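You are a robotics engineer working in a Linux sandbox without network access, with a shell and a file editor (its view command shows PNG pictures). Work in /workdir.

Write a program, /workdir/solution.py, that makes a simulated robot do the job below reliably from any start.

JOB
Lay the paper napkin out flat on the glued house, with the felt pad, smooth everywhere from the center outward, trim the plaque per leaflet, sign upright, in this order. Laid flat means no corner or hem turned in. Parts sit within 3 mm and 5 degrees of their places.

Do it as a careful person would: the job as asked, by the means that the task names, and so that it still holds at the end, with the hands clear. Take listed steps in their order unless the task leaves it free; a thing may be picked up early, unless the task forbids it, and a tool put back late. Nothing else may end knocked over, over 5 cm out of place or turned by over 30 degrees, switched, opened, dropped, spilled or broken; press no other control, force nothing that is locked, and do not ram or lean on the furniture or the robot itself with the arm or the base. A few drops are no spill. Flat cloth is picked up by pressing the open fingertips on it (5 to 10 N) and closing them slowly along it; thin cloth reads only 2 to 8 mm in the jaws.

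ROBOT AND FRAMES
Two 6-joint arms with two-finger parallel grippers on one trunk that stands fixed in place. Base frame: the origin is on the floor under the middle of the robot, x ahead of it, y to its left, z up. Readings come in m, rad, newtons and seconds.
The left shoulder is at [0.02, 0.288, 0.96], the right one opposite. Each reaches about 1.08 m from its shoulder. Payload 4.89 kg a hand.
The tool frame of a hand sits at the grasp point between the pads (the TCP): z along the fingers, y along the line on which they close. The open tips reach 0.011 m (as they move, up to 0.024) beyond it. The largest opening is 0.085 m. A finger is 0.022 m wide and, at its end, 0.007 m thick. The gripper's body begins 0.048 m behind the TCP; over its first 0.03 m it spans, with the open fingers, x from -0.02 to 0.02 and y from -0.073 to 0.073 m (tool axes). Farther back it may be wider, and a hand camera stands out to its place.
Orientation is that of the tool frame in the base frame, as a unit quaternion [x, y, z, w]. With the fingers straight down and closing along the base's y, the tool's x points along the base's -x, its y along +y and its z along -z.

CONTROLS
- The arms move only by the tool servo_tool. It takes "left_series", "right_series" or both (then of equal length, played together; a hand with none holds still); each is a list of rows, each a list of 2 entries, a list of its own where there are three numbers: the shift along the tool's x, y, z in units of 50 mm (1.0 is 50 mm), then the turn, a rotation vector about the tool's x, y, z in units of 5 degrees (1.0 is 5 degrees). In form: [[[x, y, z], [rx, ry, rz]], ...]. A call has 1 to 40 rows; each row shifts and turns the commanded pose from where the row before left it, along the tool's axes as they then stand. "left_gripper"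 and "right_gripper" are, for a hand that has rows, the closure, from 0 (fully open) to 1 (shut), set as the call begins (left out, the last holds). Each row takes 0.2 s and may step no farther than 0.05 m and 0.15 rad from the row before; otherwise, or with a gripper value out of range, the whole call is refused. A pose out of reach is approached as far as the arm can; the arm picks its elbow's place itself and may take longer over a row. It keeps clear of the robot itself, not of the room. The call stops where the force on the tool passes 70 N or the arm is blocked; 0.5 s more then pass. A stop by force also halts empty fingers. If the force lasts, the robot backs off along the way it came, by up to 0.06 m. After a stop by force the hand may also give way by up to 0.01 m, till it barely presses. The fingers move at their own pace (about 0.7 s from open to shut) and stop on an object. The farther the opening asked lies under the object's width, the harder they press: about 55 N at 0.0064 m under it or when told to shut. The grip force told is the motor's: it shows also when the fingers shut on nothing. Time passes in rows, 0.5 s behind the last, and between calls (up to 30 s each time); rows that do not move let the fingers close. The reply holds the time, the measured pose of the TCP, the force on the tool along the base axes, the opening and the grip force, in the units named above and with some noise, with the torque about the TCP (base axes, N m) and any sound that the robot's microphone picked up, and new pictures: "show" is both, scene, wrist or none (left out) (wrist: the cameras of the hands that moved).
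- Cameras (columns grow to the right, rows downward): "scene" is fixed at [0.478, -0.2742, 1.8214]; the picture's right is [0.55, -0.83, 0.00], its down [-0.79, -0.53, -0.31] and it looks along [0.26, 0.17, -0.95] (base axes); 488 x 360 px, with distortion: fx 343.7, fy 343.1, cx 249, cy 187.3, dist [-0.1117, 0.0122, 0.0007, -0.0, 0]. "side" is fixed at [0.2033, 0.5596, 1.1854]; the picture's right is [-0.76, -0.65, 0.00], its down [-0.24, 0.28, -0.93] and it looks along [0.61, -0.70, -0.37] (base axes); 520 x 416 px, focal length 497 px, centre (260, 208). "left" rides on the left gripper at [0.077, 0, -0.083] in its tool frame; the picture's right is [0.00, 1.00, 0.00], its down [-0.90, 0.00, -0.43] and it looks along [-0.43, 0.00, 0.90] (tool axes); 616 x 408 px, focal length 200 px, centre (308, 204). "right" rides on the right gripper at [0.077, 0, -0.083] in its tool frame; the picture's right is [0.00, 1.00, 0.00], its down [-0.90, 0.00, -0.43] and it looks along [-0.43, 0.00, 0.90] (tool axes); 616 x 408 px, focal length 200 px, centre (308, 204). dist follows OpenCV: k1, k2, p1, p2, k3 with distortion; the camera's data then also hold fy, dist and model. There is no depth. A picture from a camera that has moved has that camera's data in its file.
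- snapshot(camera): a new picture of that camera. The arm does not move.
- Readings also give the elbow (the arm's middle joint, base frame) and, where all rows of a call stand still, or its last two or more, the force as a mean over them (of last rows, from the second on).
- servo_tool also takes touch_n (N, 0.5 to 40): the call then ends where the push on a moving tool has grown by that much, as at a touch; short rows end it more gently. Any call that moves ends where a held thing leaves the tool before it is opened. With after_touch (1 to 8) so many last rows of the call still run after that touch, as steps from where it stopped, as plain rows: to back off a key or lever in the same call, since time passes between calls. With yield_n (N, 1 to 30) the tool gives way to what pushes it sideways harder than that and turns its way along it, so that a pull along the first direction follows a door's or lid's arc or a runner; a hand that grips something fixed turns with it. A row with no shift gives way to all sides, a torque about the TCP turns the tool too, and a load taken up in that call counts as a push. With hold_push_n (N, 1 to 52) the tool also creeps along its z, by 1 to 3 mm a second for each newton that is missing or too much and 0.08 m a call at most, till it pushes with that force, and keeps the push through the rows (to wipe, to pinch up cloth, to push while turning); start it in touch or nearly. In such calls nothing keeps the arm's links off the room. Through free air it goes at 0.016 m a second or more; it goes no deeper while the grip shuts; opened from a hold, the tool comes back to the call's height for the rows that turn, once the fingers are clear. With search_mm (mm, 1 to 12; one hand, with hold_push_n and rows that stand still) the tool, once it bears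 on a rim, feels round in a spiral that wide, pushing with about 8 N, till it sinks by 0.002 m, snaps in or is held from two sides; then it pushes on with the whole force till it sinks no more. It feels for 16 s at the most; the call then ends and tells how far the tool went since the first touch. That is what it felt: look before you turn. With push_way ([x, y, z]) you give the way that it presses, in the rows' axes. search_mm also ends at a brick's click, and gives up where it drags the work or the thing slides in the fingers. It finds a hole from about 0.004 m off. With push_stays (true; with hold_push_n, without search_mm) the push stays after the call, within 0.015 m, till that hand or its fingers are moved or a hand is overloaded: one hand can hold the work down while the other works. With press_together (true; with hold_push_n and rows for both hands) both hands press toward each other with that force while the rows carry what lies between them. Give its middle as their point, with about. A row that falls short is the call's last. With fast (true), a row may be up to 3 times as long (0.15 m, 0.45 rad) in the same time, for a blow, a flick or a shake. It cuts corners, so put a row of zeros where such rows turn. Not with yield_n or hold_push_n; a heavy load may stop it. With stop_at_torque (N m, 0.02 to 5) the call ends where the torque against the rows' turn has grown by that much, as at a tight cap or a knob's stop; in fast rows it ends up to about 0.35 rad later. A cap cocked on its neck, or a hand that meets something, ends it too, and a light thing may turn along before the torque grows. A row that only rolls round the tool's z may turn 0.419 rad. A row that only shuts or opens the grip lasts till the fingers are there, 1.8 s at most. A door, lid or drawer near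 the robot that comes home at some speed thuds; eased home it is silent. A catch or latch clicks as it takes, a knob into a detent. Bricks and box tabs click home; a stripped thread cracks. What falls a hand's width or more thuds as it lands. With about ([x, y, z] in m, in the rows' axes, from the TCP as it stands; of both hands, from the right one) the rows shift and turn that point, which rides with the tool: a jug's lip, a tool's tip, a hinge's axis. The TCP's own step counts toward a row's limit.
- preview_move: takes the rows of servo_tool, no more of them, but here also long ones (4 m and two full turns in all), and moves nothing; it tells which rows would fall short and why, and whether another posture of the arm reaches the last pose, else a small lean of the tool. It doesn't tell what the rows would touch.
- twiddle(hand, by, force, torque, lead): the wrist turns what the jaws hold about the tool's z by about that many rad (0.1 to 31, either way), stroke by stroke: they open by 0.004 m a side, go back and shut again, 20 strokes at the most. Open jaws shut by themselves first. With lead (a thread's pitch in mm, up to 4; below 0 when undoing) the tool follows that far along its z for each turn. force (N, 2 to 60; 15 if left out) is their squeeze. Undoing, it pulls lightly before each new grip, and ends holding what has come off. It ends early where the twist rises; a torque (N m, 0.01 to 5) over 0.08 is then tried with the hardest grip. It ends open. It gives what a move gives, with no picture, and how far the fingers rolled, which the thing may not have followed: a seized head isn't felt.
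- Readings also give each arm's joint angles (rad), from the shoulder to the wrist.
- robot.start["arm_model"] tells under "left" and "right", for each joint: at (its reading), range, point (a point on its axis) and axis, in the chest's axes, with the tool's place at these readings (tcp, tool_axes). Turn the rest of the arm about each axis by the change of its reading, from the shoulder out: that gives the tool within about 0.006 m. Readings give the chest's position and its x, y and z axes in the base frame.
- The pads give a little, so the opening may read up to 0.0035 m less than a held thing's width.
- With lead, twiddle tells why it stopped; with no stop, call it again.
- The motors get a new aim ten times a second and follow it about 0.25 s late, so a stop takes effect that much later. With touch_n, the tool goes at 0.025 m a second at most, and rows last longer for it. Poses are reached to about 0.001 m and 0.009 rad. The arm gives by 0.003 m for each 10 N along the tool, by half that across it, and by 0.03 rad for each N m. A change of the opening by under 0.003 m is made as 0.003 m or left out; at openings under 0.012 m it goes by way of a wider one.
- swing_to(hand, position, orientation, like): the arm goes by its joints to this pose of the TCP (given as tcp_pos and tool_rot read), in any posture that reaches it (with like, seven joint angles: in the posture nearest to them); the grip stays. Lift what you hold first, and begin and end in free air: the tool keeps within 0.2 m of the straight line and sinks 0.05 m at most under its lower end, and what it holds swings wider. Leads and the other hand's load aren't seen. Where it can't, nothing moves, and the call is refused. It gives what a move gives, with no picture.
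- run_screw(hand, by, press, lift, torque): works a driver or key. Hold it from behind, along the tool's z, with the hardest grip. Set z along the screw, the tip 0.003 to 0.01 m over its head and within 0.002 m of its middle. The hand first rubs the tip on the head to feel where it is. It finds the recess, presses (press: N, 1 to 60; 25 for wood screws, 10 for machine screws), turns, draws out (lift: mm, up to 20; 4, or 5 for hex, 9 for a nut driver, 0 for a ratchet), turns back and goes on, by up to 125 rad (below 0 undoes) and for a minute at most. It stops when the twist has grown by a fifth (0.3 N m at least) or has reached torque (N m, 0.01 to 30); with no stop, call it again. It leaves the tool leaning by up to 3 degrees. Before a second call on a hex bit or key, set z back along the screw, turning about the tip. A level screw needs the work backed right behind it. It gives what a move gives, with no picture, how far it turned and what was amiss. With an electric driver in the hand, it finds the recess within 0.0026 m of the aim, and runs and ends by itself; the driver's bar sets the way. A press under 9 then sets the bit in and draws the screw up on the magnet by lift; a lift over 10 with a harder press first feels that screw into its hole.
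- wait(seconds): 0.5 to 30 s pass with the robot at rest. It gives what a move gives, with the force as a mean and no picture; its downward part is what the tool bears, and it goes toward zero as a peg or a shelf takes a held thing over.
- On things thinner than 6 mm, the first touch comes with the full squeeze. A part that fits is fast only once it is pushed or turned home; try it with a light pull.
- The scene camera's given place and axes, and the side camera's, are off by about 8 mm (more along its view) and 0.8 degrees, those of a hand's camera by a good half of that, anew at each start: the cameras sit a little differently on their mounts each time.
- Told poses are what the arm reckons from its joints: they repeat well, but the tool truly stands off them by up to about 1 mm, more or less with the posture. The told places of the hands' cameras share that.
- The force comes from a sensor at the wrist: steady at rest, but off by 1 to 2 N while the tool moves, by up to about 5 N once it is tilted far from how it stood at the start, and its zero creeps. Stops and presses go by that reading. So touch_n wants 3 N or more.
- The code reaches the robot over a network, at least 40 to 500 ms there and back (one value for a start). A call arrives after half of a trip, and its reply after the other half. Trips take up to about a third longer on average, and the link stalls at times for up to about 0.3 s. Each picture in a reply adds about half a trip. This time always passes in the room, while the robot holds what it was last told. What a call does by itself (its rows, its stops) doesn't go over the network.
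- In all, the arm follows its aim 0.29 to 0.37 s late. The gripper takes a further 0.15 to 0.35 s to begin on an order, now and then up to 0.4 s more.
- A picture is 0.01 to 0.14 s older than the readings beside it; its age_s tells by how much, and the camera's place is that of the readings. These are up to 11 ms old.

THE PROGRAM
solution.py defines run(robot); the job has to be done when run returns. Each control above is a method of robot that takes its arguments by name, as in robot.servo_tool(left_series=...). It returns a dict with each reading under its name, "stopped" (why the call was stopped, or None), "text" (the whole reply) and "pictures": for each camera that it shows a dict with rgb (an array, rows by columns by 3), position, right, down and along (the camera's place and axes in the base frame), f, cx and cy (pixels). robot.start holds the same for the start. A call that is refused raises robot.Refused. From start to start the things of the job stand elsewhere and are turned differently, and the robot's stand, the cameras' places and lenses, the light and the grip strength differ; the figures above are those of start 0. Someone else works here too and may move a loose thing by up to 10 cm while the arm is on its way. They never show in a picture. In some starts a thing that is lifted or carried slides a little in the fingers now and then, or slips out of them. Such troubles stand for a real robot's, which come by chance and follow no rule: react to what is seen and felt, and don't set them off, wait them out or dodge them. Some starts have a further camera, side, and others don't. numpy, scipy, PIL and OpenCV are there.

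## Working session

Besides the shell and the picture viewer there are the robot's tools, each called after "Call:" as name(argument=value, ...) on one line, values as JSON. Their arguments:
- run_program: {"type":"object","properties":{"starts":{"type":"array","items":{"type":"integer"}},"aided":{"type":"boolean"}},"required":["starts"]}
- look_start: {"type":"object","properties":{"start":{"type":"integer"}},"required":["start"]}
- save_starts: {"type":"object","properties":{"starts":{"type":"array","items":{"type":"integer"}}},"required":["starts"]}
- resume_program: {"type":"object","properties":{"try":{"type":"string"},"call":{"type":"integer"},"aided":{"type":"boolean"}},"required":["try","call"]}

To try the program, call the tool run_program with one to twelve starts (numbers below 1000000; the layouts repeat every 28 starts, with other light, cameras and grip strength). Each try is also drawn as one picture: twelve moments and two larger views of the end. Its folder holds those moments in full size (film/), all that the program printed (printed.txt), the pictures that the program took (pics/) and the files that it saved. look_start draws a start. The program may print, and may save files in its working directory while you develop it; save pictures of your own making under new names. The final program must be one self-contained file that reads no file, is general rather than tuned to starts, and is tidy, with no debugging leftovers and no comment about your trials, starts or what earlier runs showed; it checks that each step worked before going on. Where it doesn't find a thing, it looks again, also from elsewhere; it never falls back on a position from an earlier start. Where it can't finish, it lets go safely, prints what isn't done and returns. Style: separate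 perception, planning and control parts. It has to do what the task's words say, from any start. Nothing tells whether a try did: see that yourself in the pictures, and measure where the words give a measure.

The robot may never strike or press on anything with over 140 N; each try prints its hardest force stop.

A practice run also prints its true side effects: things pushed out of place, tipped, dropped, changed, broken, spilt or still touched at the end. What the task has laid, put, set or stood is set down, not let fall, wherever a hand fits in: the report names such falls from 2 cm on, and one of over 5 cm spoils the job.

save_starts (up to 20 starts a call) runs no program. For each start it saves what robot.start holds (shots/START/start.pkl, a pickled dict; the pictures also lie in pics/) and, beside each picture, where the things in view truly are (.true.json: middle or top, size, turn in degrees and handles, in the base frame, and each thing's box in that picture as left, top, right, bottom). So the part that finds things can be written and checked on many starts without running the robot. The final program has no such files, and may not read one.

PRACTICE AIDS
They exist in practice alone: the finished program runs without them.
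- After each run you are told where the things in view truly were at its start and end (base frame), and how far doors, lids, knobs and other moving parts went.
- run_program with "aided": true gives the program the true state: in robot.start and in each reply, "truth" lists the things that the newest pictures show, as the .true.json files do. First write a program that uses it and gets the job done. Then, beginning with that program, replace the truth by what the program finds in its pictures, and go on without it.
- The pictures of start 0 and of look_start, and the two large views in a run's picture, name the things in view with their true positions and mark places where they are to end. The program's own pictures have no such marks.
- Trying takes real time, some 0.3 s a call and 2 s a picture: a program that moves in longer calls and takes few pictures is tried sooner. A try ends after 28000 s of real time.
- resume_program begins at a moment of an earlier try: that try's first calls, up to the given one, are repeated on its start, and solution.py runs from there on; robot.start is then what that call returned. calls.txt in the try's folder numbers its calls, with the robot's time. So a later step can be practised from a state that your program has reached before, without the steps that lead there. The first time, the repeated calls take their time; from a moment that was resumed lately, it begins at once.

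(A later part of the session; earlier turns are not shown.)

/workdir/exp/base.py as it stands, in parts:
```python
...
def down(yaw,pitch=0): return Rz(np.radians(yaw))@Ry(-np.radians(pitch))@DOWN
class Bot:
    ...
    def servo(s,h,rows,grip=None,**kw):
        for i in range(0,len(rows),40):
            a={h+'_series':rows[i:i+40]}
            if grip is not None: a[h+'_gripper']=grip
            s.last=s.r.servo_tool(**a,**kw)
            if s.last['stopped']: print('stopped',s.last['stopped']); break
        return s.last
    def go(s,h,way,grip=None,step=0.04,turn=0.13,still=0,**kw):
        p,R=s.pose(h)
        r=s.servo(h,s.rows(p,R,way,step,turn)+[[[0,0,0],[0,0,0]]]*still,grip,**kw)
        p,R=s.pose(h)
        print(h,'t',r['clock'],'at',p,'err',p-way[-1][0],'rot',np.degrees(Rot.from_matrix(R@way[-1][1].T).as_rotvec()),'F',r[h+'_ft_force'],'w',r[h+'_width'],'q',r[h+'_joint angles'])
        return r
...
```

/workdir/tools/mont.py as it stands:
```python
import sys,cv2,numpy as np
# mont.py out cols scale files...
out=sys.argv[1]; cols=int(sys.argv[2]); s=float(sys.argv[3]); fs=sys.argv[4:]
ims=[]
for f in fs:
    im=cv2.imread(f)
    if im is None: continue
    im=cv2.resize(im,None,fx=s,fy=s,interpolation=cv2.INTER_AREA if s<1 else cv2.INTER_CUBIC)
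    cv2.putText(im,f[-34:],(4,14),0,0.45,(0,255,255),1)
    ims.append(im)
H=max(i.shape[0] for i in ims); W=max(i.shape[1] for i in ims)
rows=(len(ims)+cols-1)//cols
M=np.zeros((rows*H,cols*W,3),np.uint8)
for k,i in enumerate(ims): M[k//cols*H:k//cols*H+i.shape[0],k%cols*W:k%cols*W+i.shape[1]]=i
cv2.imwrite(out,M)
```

```bash
cd /workdir; cat runs/004_start0/printed.txt | head -60; ls runs/004_start0 runs/004_start0/*/; cat runs/004_start0/calls.txt | cut -c1-200
```

```text
left t 2.5 at [0.5002 0.4509 1.0506] err [0.0002 0.0009 0.0006] rot [-0.2292 -0.1146  0.    ] F [0.4, -0.6, 0.4] w 0.0851 q [-0.38, -0.147, 0.0, 1.943, 1.798, 1.567, -0.38]
right t 5.3 at [ 0.7496 -0.1188  0.9992] err [-0.0004  0.0012 -0.0008] rot [-0.3385  0.077  -0.0597] F [-0.9, 0.5, 0.1] w 0.0851 q [0.264, 0.501, 0.0, 1.433, 2.269, 1.665, 0.246]
dict_keys(['stopped', 'text', 'taken', 'truth', 'pictures'])
taken
right t 7.8 at [ 0.9503 -0.2207  0.9003] err [ 0.0003 -0.0007  0.0003] rot [ 0.4714 -0.0224  0.0285] F [-1.8, -0.1, 0.3] w 0.0851 q [0.084, 0.909, 0.0, 1.14, 2.658, 1.611, 0.072]
right t 10.1 at [ 0.951  -0.12    0.8999] err [ 0.001   0.     -0.0001] rot [-0.1782  0.0869  0.1841] F [-1.3, -0.2, 0.1] w 0.0851 q [0.213, 0.988, 0.0, 0.981, 2.566, 1.693, 0.171]
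right t 11.6 at [ 0.9491 -0.0205  0.8989] err [-0.0009 -0.0005 -0.0011] rot [-0.0059 -0.1662 -0.3624] F [-2.2, -0.5, -0.6] w 0.0851 q [0.332, 1.105, 0.0, 0.75, 2.44, 1.763, 0.281]
right t 13.0 at [0.9493 0.0802 0.901 ] err [-0.0007  0.0002  0.001 ] rot [-0.0345  0.1962  0.1093] F [-1.4, -0.2, -0.2] w 0.0851 q [0.438, 1.363, 0.0, 0.213, 2.138, 1.813, 0.365]
right t 15.9 at [ 0.8212 -0.0786  0.9193] err [ 0.0012  0.0014 -0.0007] rot [ 0.     -0.1146  0.2292] F [-0.3, 0.1, 0.0] w 0.0851 q [0.26, 0.909, 0.0, 0.815, 1.726, 1.573, 0.258]
right t 17.4 at [ 0.8453 -0.0813  0.8791] err [-0.0147 -0.0013  0.0191] rot [ 0.2457 -7.1425  0.0731] F [-0.1, 0.6, 0.7] w 0.0851 q [0.234, 1.323, 0.0, 0.063, 1.168, 1.517, 0.227]
right t 20.1 at [ 0.8201 -0.0787  0.8695] err [ 0.0001  0.0013 -0.0005] rot [-0.0131  0.2558 -0.3344] F [-0.2, 0.1, 0.2] w 0.0851 q [0.26, 0.942, 0.0, 0.881, 1.819, 1.571, -0.764]
right t 23.6 at [ 0.8194 -0.081   0.8713] err [-0.0006 -0.001   0.0013] rot [-0.0582 -0.0987  0.0747] F [0.1, 0.4, -0.3] w 0.0851 q [0.258, 0.934, 0.0, 0.895, 1.829, 1.573, -1.82]
right t 26.2 at [ 0.8197 -0.0799  0.8702] err [-0.0003  0.0001  0.0002] rot [-0.1146  0.001   0.0833] F [-0.6, 0.1, 0.0] w 0.0851 q [0.26, 0.935, 0.0, 0.892, 1.829, 1.573, -2.866]
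right t 29.4 at [ 0.8196 -0.0798  0.8703] err [-0.0004  0.0002  0.0003] rot [-0.1621  0.     -0.1621] F [-0.4, 0.1, 0.1] w 0.0851 q [0.26, 0.935, 0.0, 0.892, 1.829, 1.573, -1.307]
right t 32.9 at [ 0.8199 -0.0802  0.8702] err [-0.0001 -0.0002  0.0002] rot [ 0.2292 -0.1146  0.1146] F [-0.5, 0.4, -0.3] w 0.0851 q [0.258, 0.935, 0.0, 0.895, 1.833, 1.567, 0.257]
right t 35.3 at [ 0.9604 -0.3338  0.8296] err [ 0.0004  0.0002 -0.0004] rot [0.3438 0.     0.2292] F [-0.6, 0.4, -0.1] w 0.0851 q [-0.054, 1.248, 0.0, 0.38, 1.63, 1.566, -0.059]
right t 37.2 at [ 0.889  -0.4947  0.8302] err [-0.001   0.0003  0.0002] rot [-0.3438 -0.1146 -0.2292] F [-0.6, 0.5, -0.1] w 0.0851 q [-0.25, 0.97, 0.0, 0.932, 1.906, 1.576, -0.248]
right t 39.2 at [ 0.78   -0.3201  0.8306] err [ 0.     -0.0001  0.0006] rot [-0.1146  0.1146 -0.2292] F [-0.5, 0.5, 0.1] w 0.0851 q [-0.047, 0.723, 0.0, 1.401, 2.122, 1.573, -0.044]
right t 40.7 at [ 0.6961 -0.3051  0.8304] err [ 0.0001 -0.0001  0.0004] rot [0.     0.     0.2292] F [-0.4, 0.1, -0.2] w 0.0851 q [-0.03, 0.564, 0.0, 1.686, 2.251, 1.571, -0.037]
right t 42.0 at [ 0.6396 -0.3134  0.8297] err [-0.0004 -0.0004 -0.0003] rot [0.     0.     0.2292] F [-0.1, -0.2, 0.2] w 0.0851 q [-0.047, 0.461, 0.0, 1.868, 2.328, 1.571, -0.052]
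clock: 42.0
left_tcp_pos: [0.5, 0.4502, 1.0501]
left_tool_rot: [0.0, 1.0, 0.0, 0.001]
left_ft_force: [-0.4, -0.1, 0.2]
left_wrist_torque: [0.02, -0.05, 0.01]
left_width: 0.0851
left_finger_force: 0.0
left_joint angles: [-0.379, -0.147, 0.0, 1.944, 1.799, 1.569, -0.377]
left_elbow: [0.005, 0.391, 1.3801]
right_tcp_pos: [0.6396, -0.3134, 0.8297]
right_tool_rot: [-0.002, 1.0, 0.0, 0.0]
right_ft_force: [-0.1, -0.2, 0.2]
right_wrist_torque: [0.05, -0.04, 0.0]
right_width: 0.0851
right_finger_force: 0.0
right_joint angles: [-0.047, 0.461, 0.0, 1.868, 2.328, 1.571, -0.052]
right_elbow: [0.2491, -0.4219, 1.341]
right joints allow a turn about the tool's z of: [2.967, -2.967]
chest position: [-0.0, 0.0, 0.9601]
chest axes: [[1.0, 0.0, 0.0], [0.0, 1.0, 0.0], [0.0, 0.0, 1.0]]
runs/004_start0:
calls.txt
film
film.png
pics
printed.txt
solution.py

runs/004_start0/film/:
00_0s.png
01_5s.png
02_6s.png
03_6s.png
04_12s.png
05_17s.png
06_24s.png
07_29s.png
08_35s.png
09_35s.png
10_41s.png
11_42s.png

runs/004_start0/pics/:
000_left.json
000_left.png
000_right.json
000_right.png
000_scene.json
000_scene.png
000_side.json
000_side.png
002_right.json
002_right.png
004_scene.json
004_scene.png
005_right.json
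005_right.png
006_right.json
006_right.png
007_right.json
007_right.png
009_right.json
009_right.png
010_right.json
010_right.png
011_right.json
011_right.png
013_right.json
013_right.png
014_right.json
014_right.png
016_right.json
016_right.png
019_right.json
019_right.png
020_right.json
020_right.png
022_right.json
022_right.png
023_right.json
023_right.png
024_right.json
024_right.png
026_right.json
026_right.png
1 2.5 s servo_tool
2 5.3 s servo_tool
3 5.5 s snapshot
4 7.8 s servo_tool
5 10.1 s servo_tool
6 11.6 s servo_tool
7 13.0 s servo_tool
8 15.9 s servo_tool
9 17.4 s servo_tool
10 20.1 s servo_tool
11 23.6 s servo_tool
12 26.2 s servo_tool
13 29.4 s servo_tool
14 32.9 s servo_tool
15 35.3 s servo_tool
16 37.2 s servo_tool
17 39.2 s servo_tool
18 40.7 s servo_tool
19 42.0 s servo_tool
```

View /workdir/runs/004_start0/film.png

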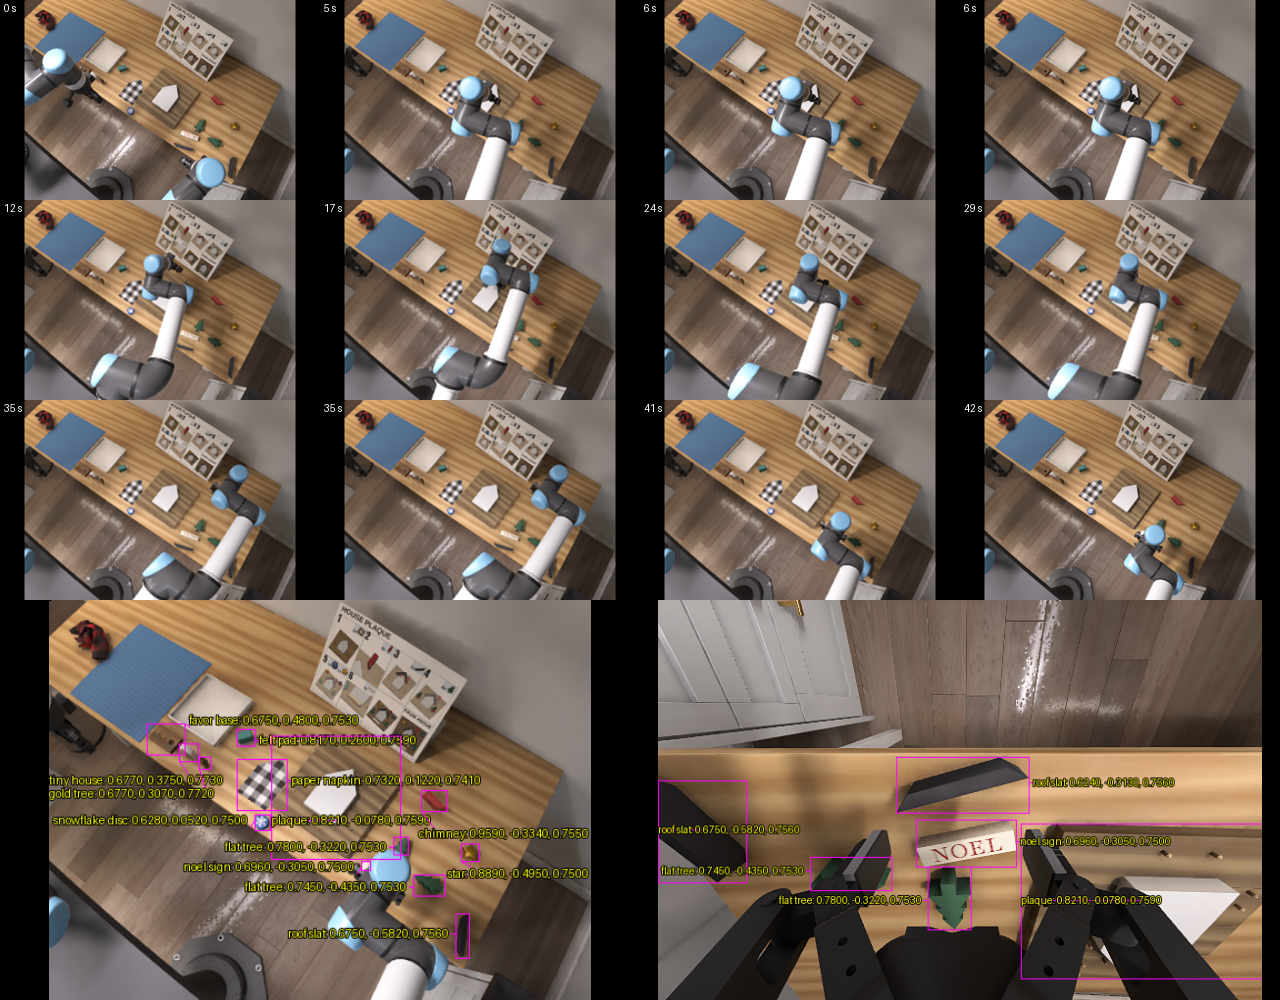

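```bash
cd /workdir; P=runs/004_start0/pics; python3 - <<'E'
import cv2,numpy as np
P='runs/004_start0/pics/'
ims=[cv2.resize(cv2.imread(P+f'{n:03d}_right.png')[::-1,::-1],None,fx=1.5,fy=1.5,interpolation=cv2.INTER_CUBIC) for n in (5,6,7,9)]
cv2.imwrite('v/a.png',np.vstack([np.hstack(ims[:2]),np.hstack(ims[2:])]))
E
python3 tools/mont.py v/b.png 2 1.5 $P/010_right.png $P/011_right.png $P/014_right.png $P/019_right.png
```

```text
(no output)
```

View /workdir/v/a.png

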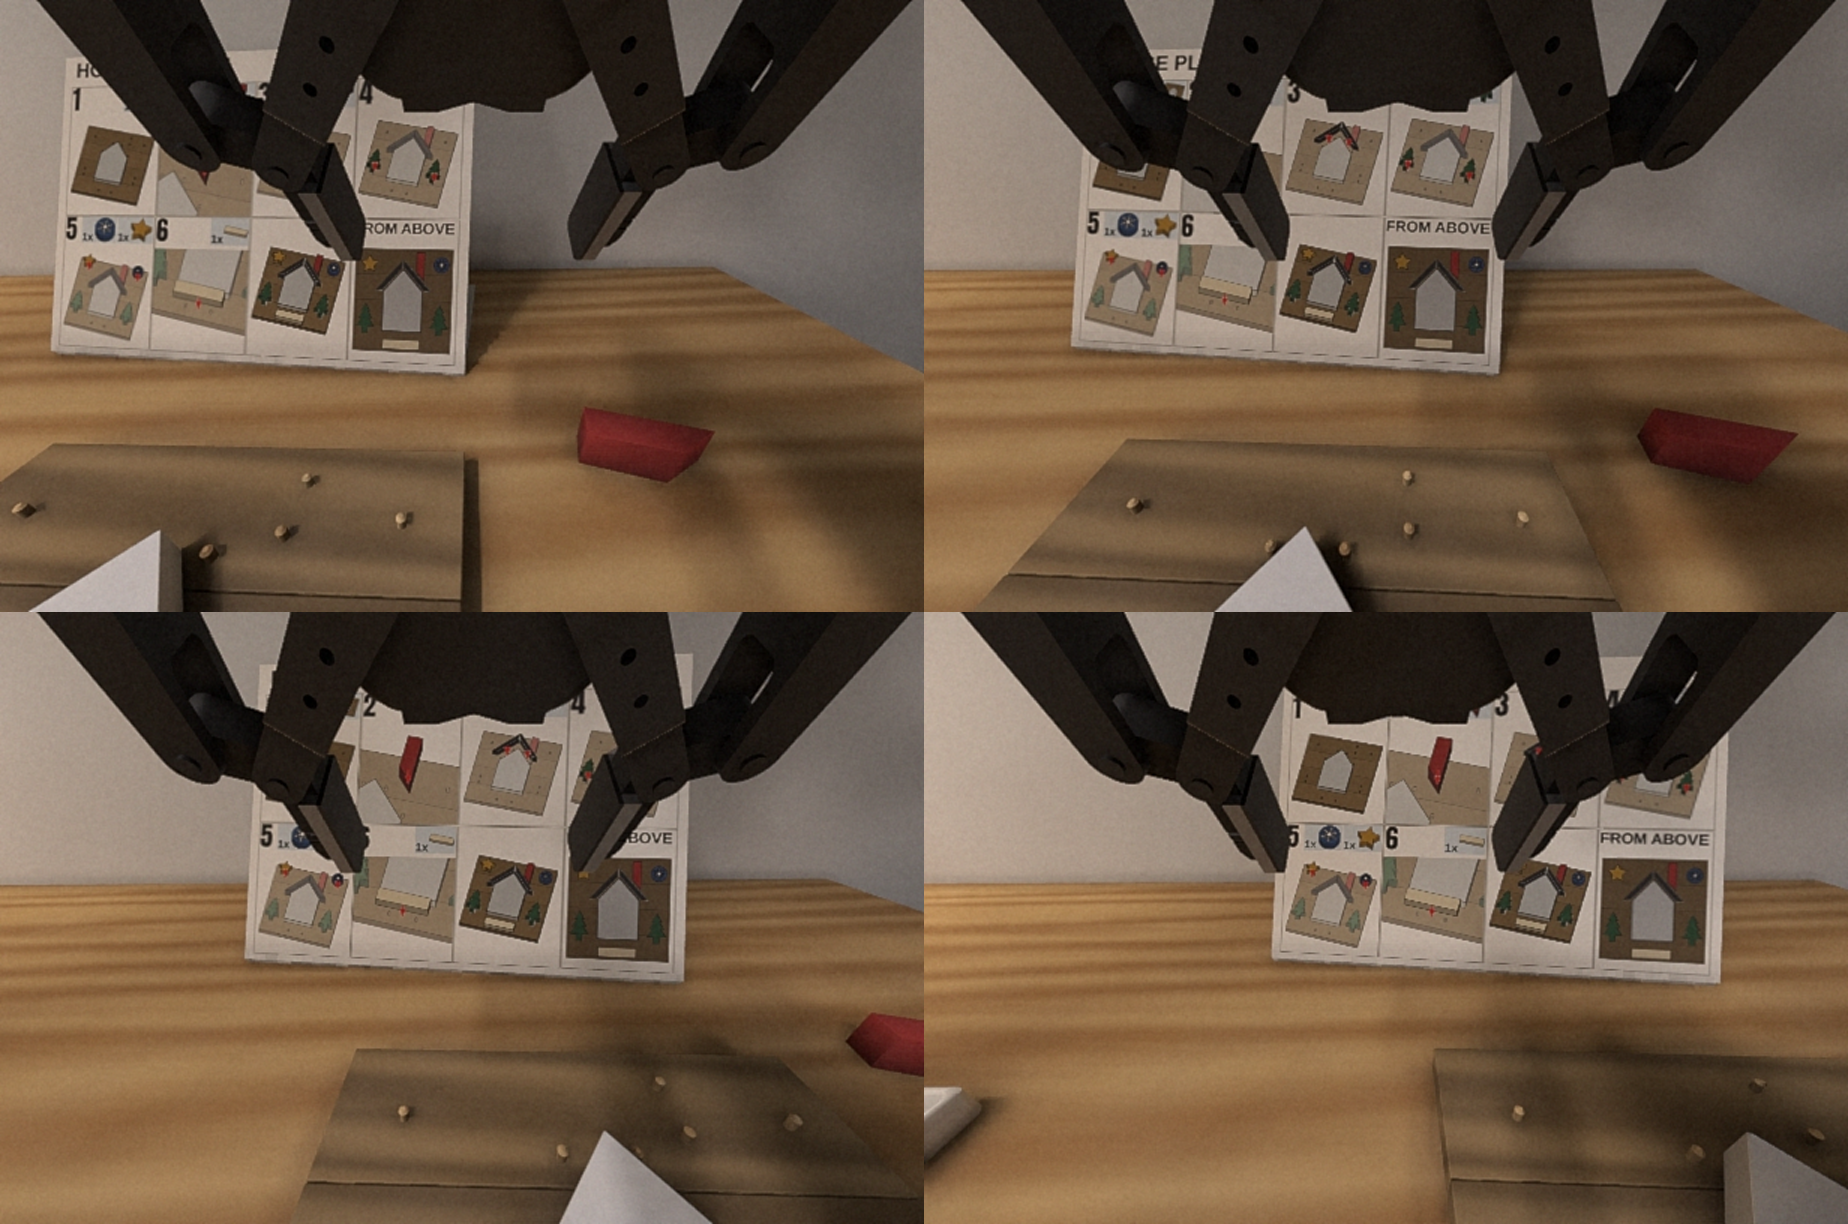

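View /workdir/v/b.png

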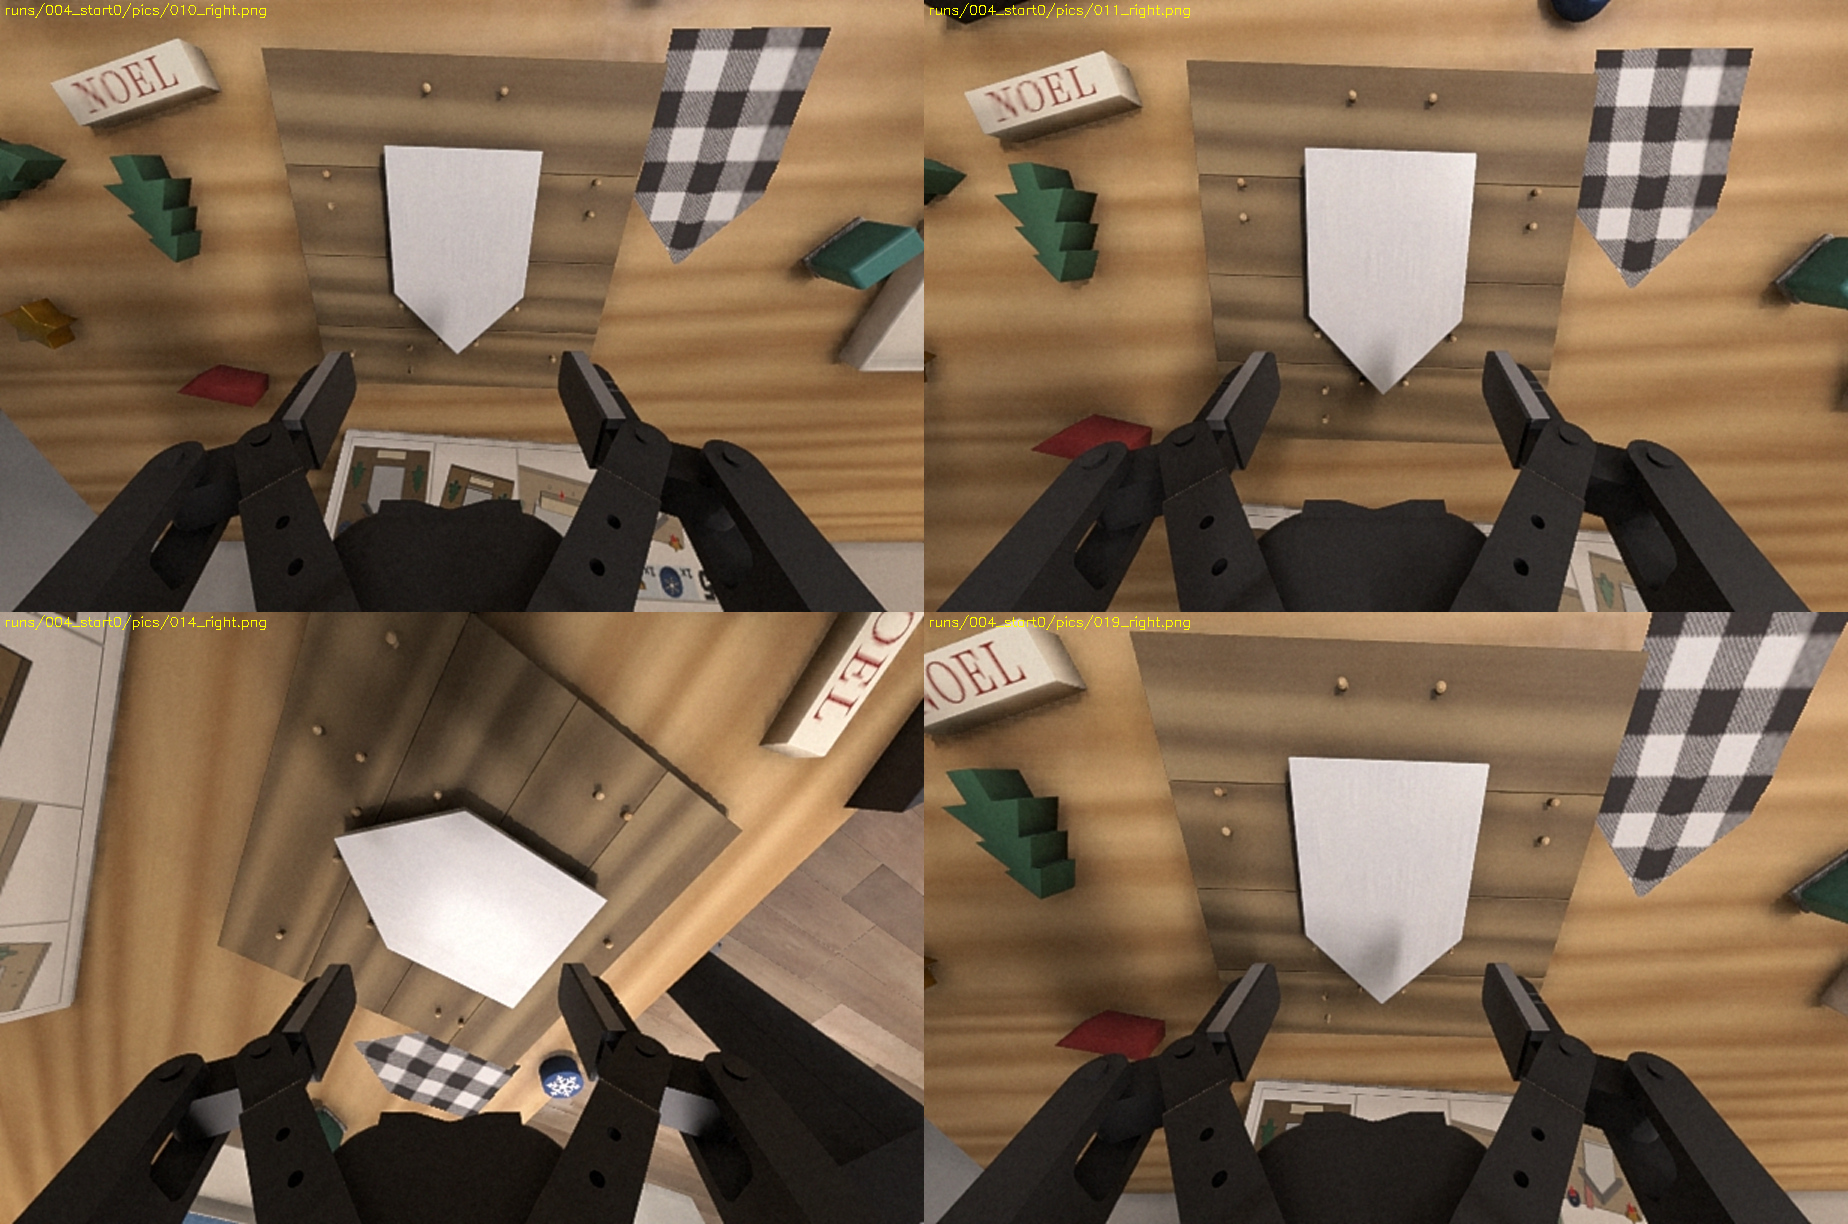

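```bash
cd /workdir; cat > tools/cam.py <<'E'
import json,cv2,numpy as np
np.set_printoptions(precision=4,suppress=True,linewidth=200)
class Cam:
    def __init__(s,path):
        d=json.load(open(path.replace('.png','.json'))); s.d=d
        s.bgr=cv2.imread(path); s.p=np.array(d['position'])
        R=np.array([d['right'],d['down'],d['along']]).T
        U,_,V=np.linalg.svd(R); s.R=U@V
        s.K=np.array([[d['f'],0,d['cx']],[0,d.get('fy',d['f']),d['cy']],[0,0,1]]); s.D=np.array(d.get('dist',[0]*5),float)
    def proj(s,P):
        P=np.asarray(P,float); c=(P-s.p)@s.R
        x=c[...,0]/c[...,2]; y=c[...,1]/c[...,2]; r=x*x+y*y; k1,k2,p1,p2,k3=s.D
        g=1+k1*r+k2*r*r+k3*r**3
        xd=x*g+2*p1*x*y+p2*(r+2*x*x); yd=y*g+p1*(r+2*y*y)+2*p2*x*y
        return np.stack([xd*s.K[0,0]+s.K[0,2],yd*s.K[1,1]+s.K[1,2]],-1)
    def ray(s,uv):
        n=cv2.undistortPoints(np.asarray(uv,float).reshape(-1,1,2),s.K,s.D).reshape(-1,2)
        return np.c_[n,np.ones(len(n))]@s.R.T
    def hit(s,uv,z):
        r=s.ray(uv); return s.p+r*((z-s.p[2])/r[:,2])[:,None]
    def ortho(s,o,u,v,w,h,res):
        a,b=np.meshgrid((np.arange(int(w/res))+.5)*res,(np.arange(int(h/res))+.5)*res)
        m=s.proj(np.array(o)+a[...,None]*np.array(u)+b[...,None]*np.array(v)).astype(np.float32)-0.5
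        return cv2.remap(s.bgr,m[...,0],m[...,1],cv2.INTER_CUBIC)
def tri(obs):
    A=np.zeros((3,3));b=np.zeros(3)
    for c,uv in obs:
        r=c.ray([uv])[0]; r/=np.linalg.norm(r); M=np.eye(3)-np.outer(r,r); A+=M; b+=M@c.p
    return np.linalg.solve(A,b)
E
python3 - <<'E'
import sys; sys.path.insert(0,'tools')
from cam import *
P='runs/004_start0/pics/'
c5,c6,c7,c9=[Cam(P+f'{n:03d}_right.png') for n in (5,6,7,9)]
f=lambda x,y:(616-x/1.5,408-y/1.5)
print(tri([(c5,f(466,374)),(c9,f(1721-924,981-612))]))
print(tri([(c5,f(52,351)),(c9,f(1272-924,958-612))]))
print(tri([(c5,f(68,58)),(c7,f(261,665-612))]))
sc=Cam(P+'000_scene.png'); sd=Cam(P+'000_side.png')
print(tri([(sc,(1130/3,217/3)),(sd,(512/3,273/3))]))
print(sc.hit([(990/3,437/3),(706/3,242/3)],0.74))
E
```

```text
[ 1.0463 -0.2219  0.7386]
[1.0828 0.1973 0.7382]
[1.2324 0.1823 0.9962]
[ 1.1962 -0.2427  1.0031]
[[ 1.0577 -0.2272  0.74  ]
 [ 1.0961  0.1982  0.74  ]]
```

```bash
cd /workdir; cat > exp/e2.py <<'E'
def run(robot):
    b=Bot(robot)
    b.go('left',[([0.5,0.45,1.05],down(0))])
    o=np.array([1.083,0.197,0.739]); u=np.array([1.046,-0.222,0.739])-o; u/=np.linalg.norm(u)
    n=np.array([-0.863,0.075,0.5]); v=np.cross(n,u); print(u,v)
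    R=down(-5,42)
    def view(h,a,c,d=0.125):
        cam=o+u*a+v*c+n*d
        return cam-R@np.array([0.077,0,-0.083])
    b.go('right',[([0.9,-0.15,0.95],R)])
    for a,c in ((0.365,0.085),(0.375,0.10),(0.26,0.085),(0.26,0.2),(0.365,0.2)):
        b.go('right',[(view('right',a,c),R)],show='wrist')
    b.go('right',[([0.9,-0.15,0.95],R),([0.7,-0.35,0.95],down(0))])
    b.go('left',[([0.9,0.15,0.95],R)])
    for a,c in ((0.055,0.085),(0.16,0.085),(0.16,0.2),(0.055,0.2)):
        b.go('left',[(view('left',a,c),R)],show='wrist')
    b.go('left',[([0.9,0.15,0.95],R),([0.7,0.35,0.95],down(0))])
    # finger reach against opening
    for g in (0,0.1,0.2,0.3,0.4,0.5,0.6,0.7,0.8,0.9,1.0):
        b.go('right',[([0.88,-0.39,0.775],down(0))],grip=g,still=3)
        r=b.go('right',[([0.88,-0.39,0.74],down(0))],step=0.002,touch_n=4)
        r=b.servo('right',[[[0,0,0],[0,0,0]]]*3,show='wrist' if g in(0.5,1.0) else 'none')
        print('G',g,r['right_width'],r['right_tcp_pos'],r['right_ft_force'])
        b.go('right',[([0.88,-0.39,0.775],down(0))])
E
cat exp/base.py exp/e2.py > solution.py
```

```text
(no output)
```

Call:
run_program(starts=[0], aided=true)

```text
start 0: the program ran to its end; ended at 105 s after 58 calls; force stops 0; side effects: none; picture: runs/005_start0/film.png
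truly, at the start (base frame, m): paper napkin middle [0.732, 0.122, 0.741], its own corners [[0.664, 0.176, 0.74], [0.664, 0.068, 0.74], [0.772, 0.068, 0.74], [0.772, 0.176, 0.741]], 100% lying open; glued house top [0.809, -0.078, 0.778], turned -92.0 degrees; felt pad middle [0.817, 0.26, 0.759], turned 142.0 degrees; plaque middle [0.821, -0.078, 0.759], turned -92.0 degrees; roof slat middle [0.624, -0.313, 0.756], turned -74.0 degrees; roof slat middle [0.675, -0.582, 0.756], turned -158.0 degrees; chimney middle [0.959, -0.334, 0.755], turned -16.0 degrees; flat tree middle [0.78, -0.322, 0.753], turned -85.0 degrees; flat tree middle [0.745, -0.435, 0.753], turned 5.0 degrees; star middle [0.889, -0.495, 0.75], turned -143.0 degrees; snowflake disc middle [0.628, 0.052, 0.75], turned 174.0 degrees; noel sign middle [0.696, -0.305, 0.75], turned 103.0 degrees; gold tree middle [0.677, 0.307, 0.772], turned -180.0 degrees; tiny house middle [0.677, 0.375, 0.773], turned -84.0 degrees
truly, at the end (base frame, m): paper napkin middle [0.732, 0.122, 0.741], its own corners [[0.664, 0.176, 0.74], [0.664, 0.068, 0.74], [0.772, 0.068, 0.74], [0.772, 0.176, 0.741]], 100% lying open; glued house top [0.809, -0.078, 0.778], turned -92.0 degrees; felt pad middle [0.817, 0.26, 0.759], turned 142.0 degrees; plaque middle [0.821, -0.078, 0.759], turned -92.0 degrees; roof slat middle [0.624, -0.313, 0.756], turned -74.0 degrees; roof slat middle [0.675, -0.582, 0.756], turned -158.0 degrees; chimney middle [0.959, -0.334, 0.755], turned -16.0 degrees; flat tree middle [0.78, -0.322, 0.753], turned -85.0 degrees; flat tree middle [0.745, -0.435, 0.753], turned 5.0 degrees; star middle [0.889, -0.495, 0.75], turned -143.0 degrees; snowflake disc middle [0.628, 0.052, 0.75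], turned 174.0 degrees; noel sign middle [0.696, -0.305, 0.75], turned 103.0 degrees; tiny house middle [0.677, 0.375, 0.773], turned -84.0 degrees; gold tree middle [0.677, 0.307, 0.772], turned -180.0 degrees; favor base middle [0.675, 0.48, 0.753], turned -90.0 degrees; white tray middle [0.84, 0.425, 0.751], turned -90.0 degrees
8807, -0.3898, 0.7641] [-0.6, 0.1, 0.3]
right t 86.3 at [ 0.8797 -0.3905  0.774 ] err [-0.0003 -0.0005 -0.001 ] rot [ 0.1146 -0.1146  0.    ] F [0.0, 0.6, -0.3] w 0.0252 q [-0.129, 1.0, 0.0, 1.03, 2.032, 1.569, -0.127]
right t 87.9 at [ 0.8801 -0.3905  0.7748] err [ 0.0001 -0.0005 -0.0002] rot [-0.2292  0.3438  0.    ] F [-0.2, 0.3, -0.5] w 0.017 q [-0.127, 1.004, 0.0, 1.019, 2.016, 1.576, -0.126]
stopped stopped in row 8 (right hand): the force on the tool changed by as much as was asked; the commanded pose now lies on the row's line, as far along as the tool got
right t 90.2 at [ 0.8804 -0.3898  0.7643] err [0.0004 0.0002 0.0243] rot [-0.2292  0.3438  0.    ] F [-0.8, 0.2, 0.9] w 0.017 q [-0.126, 1.018, 0.0, 1.021, 2.033, 1.574, -0.126]
G 0.8 0.017 [0.8804, -0.3898, 0.7643] [-0.5, 0.2, 0.3]
right t 92.6 at [ 0.8795 -0.3903  0.7746] err [-0.0005 -0.0003 -0.0004] rot [ 0.1146 -0.1146  0.    ] F [-0.5, 0.5, -0.5] w 0.017 q [-0.127, 0.998, 0.0, 1.031, 2.032, 1.569, -0.127]
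right t 94.2 at [ 0.8804 -0.3894  0.7749] err [ 0.0004  0.0006 -0.0001] rot [ 0.1146 -0.1146  0.    ] F [-0.9, 0.2, -0.6] w 0.0085 q [-0.127, 1.0, 0.0, 1.026, 2.028, 1.569, -0.127]
stopped stopped in row 9 (right hand): the force on the tool changed by as much as was asked; the commanded pose now lies on the row's line, as far along as the tool got
right t 96.5 at [ 0.8803 -0.3895  0.7643] err [0.0003 0.0005 0.0243] rot [0. 0. 0.] F [-0.6, -0.2, 1.3] w 0.0085 q [-0.127, 1.014, 0.0, 1.03, 2.044, 1.569, -0.127]
G 0.9 0.0085 [0.8803, -0.3896, 0.7643] [-0.4, -0.2, 0.5]
right t 98.9 at [ 0.8797 -0.39    0.7746] err [-0.0003  0.     -0.0004] rot [-0.1146  0.1146  0.    ] F [-0.6, -0.2, -0.2] w 0.0085 q [-0.127, 1.0, 0.0, 1.026, 2.026, 1.573, -0.126]
right t 100.4 at [ 0.8798 -0.3897  0.7751] err [-0.0002  0.0003  0.0001] rot [-0.2292  0.2292  0.    ] F [-0.3, 0.4, -0.5] w 0.0 q [-0.126, 1.0, 0.0, 1.023, 2.021, 1.576, -0.126]
stopped stopped in row 8 (right hand): the force on the tool changed by as much as was asked; the commanded pose now lies on the row's line, as far along as the tool got
right t 102.8 at [ 0.88   -0.3901  0.7639] err [ 0.     -0.0001  0.0239] rot [ 0.1146 -0.1146  0.    ] F [-0.5, 0.6, 0.8] w 0.0 q [-0.127, 1.012, 0.0, 1.033, 2.049, 1.569, -0.127]
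G 1.0 0.0 [0.8801, -0.39, 0.7639] [-0.5, 0.3, 0.3]
right t 105.2 at [ 0.8796 -0.3901  0.7744] err [-0.0004 -0.0001 -0.0006] rot [-0.2292  0.2292  0.    ] F [-0.1, 0.2, 0.0] w 0.0 q [-0.126, 1.004, 0.0, 1.023, 2.021, 1.576, -0.126]
```

```bash
cd /workdir; grep -E '^G' runs/005_start0/printed.txt; head -16 runs/005_start0/printed.txt|cut -c1-150; ls runs/005_start0/pics/*.png; python3 - <<'E'
import cv2,numpy as np,glob
fs=sorted(glob.glob('runs/005_start0/pics/0*_[rl]*.png'))[2:11]
ims=[cv2.resize(cv2.imread(f)[::-1,::-1][130:408,150:466],None,fx=2,fy=2,interpolation=cv2.INTER_CUBIC) for f in fs]
cv2.imwrite('v/a.png',np.vstack([np.hstack(ims[i:i+3]) for i in (0,3,6)]))
E
```

```text
G 0 0.0851 [0.8798, -0.3903, 0.7509] [-0.5, 0.1, 0.7]
G 0.1 0.0773 [0.8809, -0.3898, 0.7538] [0.0, 0.1, 0.9]
G 0.2 0.0684 [0.8798, -0.3899, 0.7568] [-0.5, 0.2, 0.6]
G 0.3 0.0592 [0.8799, -0.3897, 0.7591] [0.0, 0.1, 0.2]
G 0.4 0.0511 [0.8798, -0.3898, 0.7606] [-0.7, 0.5, 0.5]
G 0.5 0.0425 [0.8799, -0.3897, 0.7619] [-0.3, 0.2, 0.6]
G 0.6 0.0344 [0.8802, -0.3905, 0.7634] [0.0, -0.2, 0.4]
G 0.7 0.0252 [0.8807, -0.3898, 0.7641] [-0.6, 0.1, 0.3]
G 0.8 0.017 [0.8804, -0.3898, 0.7643] [-0.5, 0.2, 0.3]
G 0.9 0.0085 [0.8803, -0.3896, 0.7643] [-0.4, -0.2, 0.5]
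G 1.0 0.0 [0.8801, -0.39, 0.7639] [-0.5, 0.3, 0.3]
left t 2.5 at [0.4999 0.4509 1.0498] err [-0.0001  0.0009 -0.0002] rot [-0.2292 -0.1146  0.    ] F [0.5, -0.4, 0.3] w 0.0851 q [-0.38, -0.147, 0.0, 1.
[-0.088  -0.9961  0.    ] [ 0.4981 -0.044   0.8663]
right t 5.7 at [ 0.9001 -0.1501  0.9492] err [ 0.0001 -0.0001 -0.0008] rot [ 0.089   0.2259 -0.006 ] F [-1.6, -0.8, -0.1] w 0.0851 q [0.213, 0.801, 0.
right t 7.9 at [ 1.0844 -0.1704  0.8712] err [-0.0133  0.0004  0.0062] rot [-0.0431 -0.3448 -0.0427] F [-1.9, -0.4, 0.5] w 0.0851 q [0.148, 1.529, 0.0
right t 8.9 at [ 1.0847 -0.1713  0.8721] err [-0.0196  0.0101 -0.0059] rot [-0.0449 -0.3861 -0.0474] F [-1.6, -0.1, 0.2] w 0.0851 q [0.147, 1.531, 0.0
right t 10.0 at [ 1.0838 -0.1684  0.8722] err [-0.0231 -0.1022  0.0072] rot [-0.0449 -0.3861 -0.0474] F [-1.8, -0.6, 0.0] w 0.0851 q [0.15, 1.531, 0.0
right t 11.0 at [ 1.0836 -0.1673  0.8729] err [-0.0806 -0.0961 -0.0917] rot [-0.0449 -0.3861 -0.0474] F [-1.7, -0.3, -0.2] w 0.0851 q [0.152, 1.531, 0
right t 12.1 at [ 1.0841 -0.1682  0.875 ] err [-0.0709  0.0076 -0.0896] rot [ 0.0163 -0.4958  0.1024] F [-1.9, -0.3, -0.6] w 0.0851 q [0.15, 1.527, 0.
right t 15.7 at [ 0.6997 -0.3501  0.9498] err [-0.0003 -0.0001 -0.0002] rot [ 0.3438 -0.573   0.    ] F [-0.8, 0.4, -0.2] w 0.0851 q [-0.103, 0.408, 0
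left t 20.0 at [0.899  0.1502 0.9498] err [-0.001   0.0002 -0.0002] rot [ 0.0548  0.0131 -0.2571] F [1.3, -1.7, 1.1] w 0.0851 q [0.175, 0.782, 0.0, 1.
left t 23.0 at [1.0818 0.1407 0.8796] err [-0.0432  0.0027  0.0146] rot [ 0.0548  0.0131 -0.2571] F [1.5, -1.8, 1.1] w 0.0851 q [0.15, 1.501, 0.0, 0.0
left t 24.1 at [1.0815 0.1391 0.8794] err [-0.0342  0.1057  0.0144] rot [ 0.0548  0.0131 -0.2571] F [1.3, -1.4, 1.3] w 0.0851 q [0.152, 1.504, 0.0, 0.
left t 25.1 at [1.0815 0.1391 0.8796] err [-0.0915  0.1107 -0.085 ] rot [ 0.0548  0.0131 -0.2571] F [1.3, -1.5, 1.5] w 0.0851 q [0.152, 1.504, 0.0, 0.
left t 26.2 at [1.0815 0.1391 0.8795] err [-0.1007  0.0061 -0.0851] rot [ 0.0548  0.0131 -0.2571] F [1.3, -1.4, 1.7] w 0.0851 q [0.152, 1.504, 0.0, 0.
left t 29.8 at [0.6985 0.3473 0.9508] err [-0.0015 -0.0027  0.0008] rot [-0.1146 -0.2292  0.2292] F [0.2, -0.7, 0.1] w 0.0851 q [-0.098, 0.407, 0.0, 1
right t 32.6 at [ 0.8795 -0.3898  0.7743] err [-0.0005  0.0002 -0.0007] rot [0.1146 0.1146 0.    ] F [-1.0, 0.1, 0.4] w 0.0851 q [-0.127, 1.0, 0.0, 1.
runs/005_start0/pics/000_left.png
runs/005_start0/pics/000_right.png
runs/005_start0/pics/000_scene.png
runs/005_start0/pics/000_side.png
runs/005_start0/pics/004_right.png
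runs/005_start0/pics/005_right.png
runs/005_start0/pics/006_right.png
runs/005_start0/pics/007_right.png
runs/005_start0/pics/009_right.png
runs/005_start0/pics/013_left.png
runs/005_start0/pics/014_left.png
runs/005_start0/pics/015_left.png
runs/005_start0/pics/017_left.png
runs/005_start0/pics/048_right.png
runs/005_start0/pics/073_right.png
```

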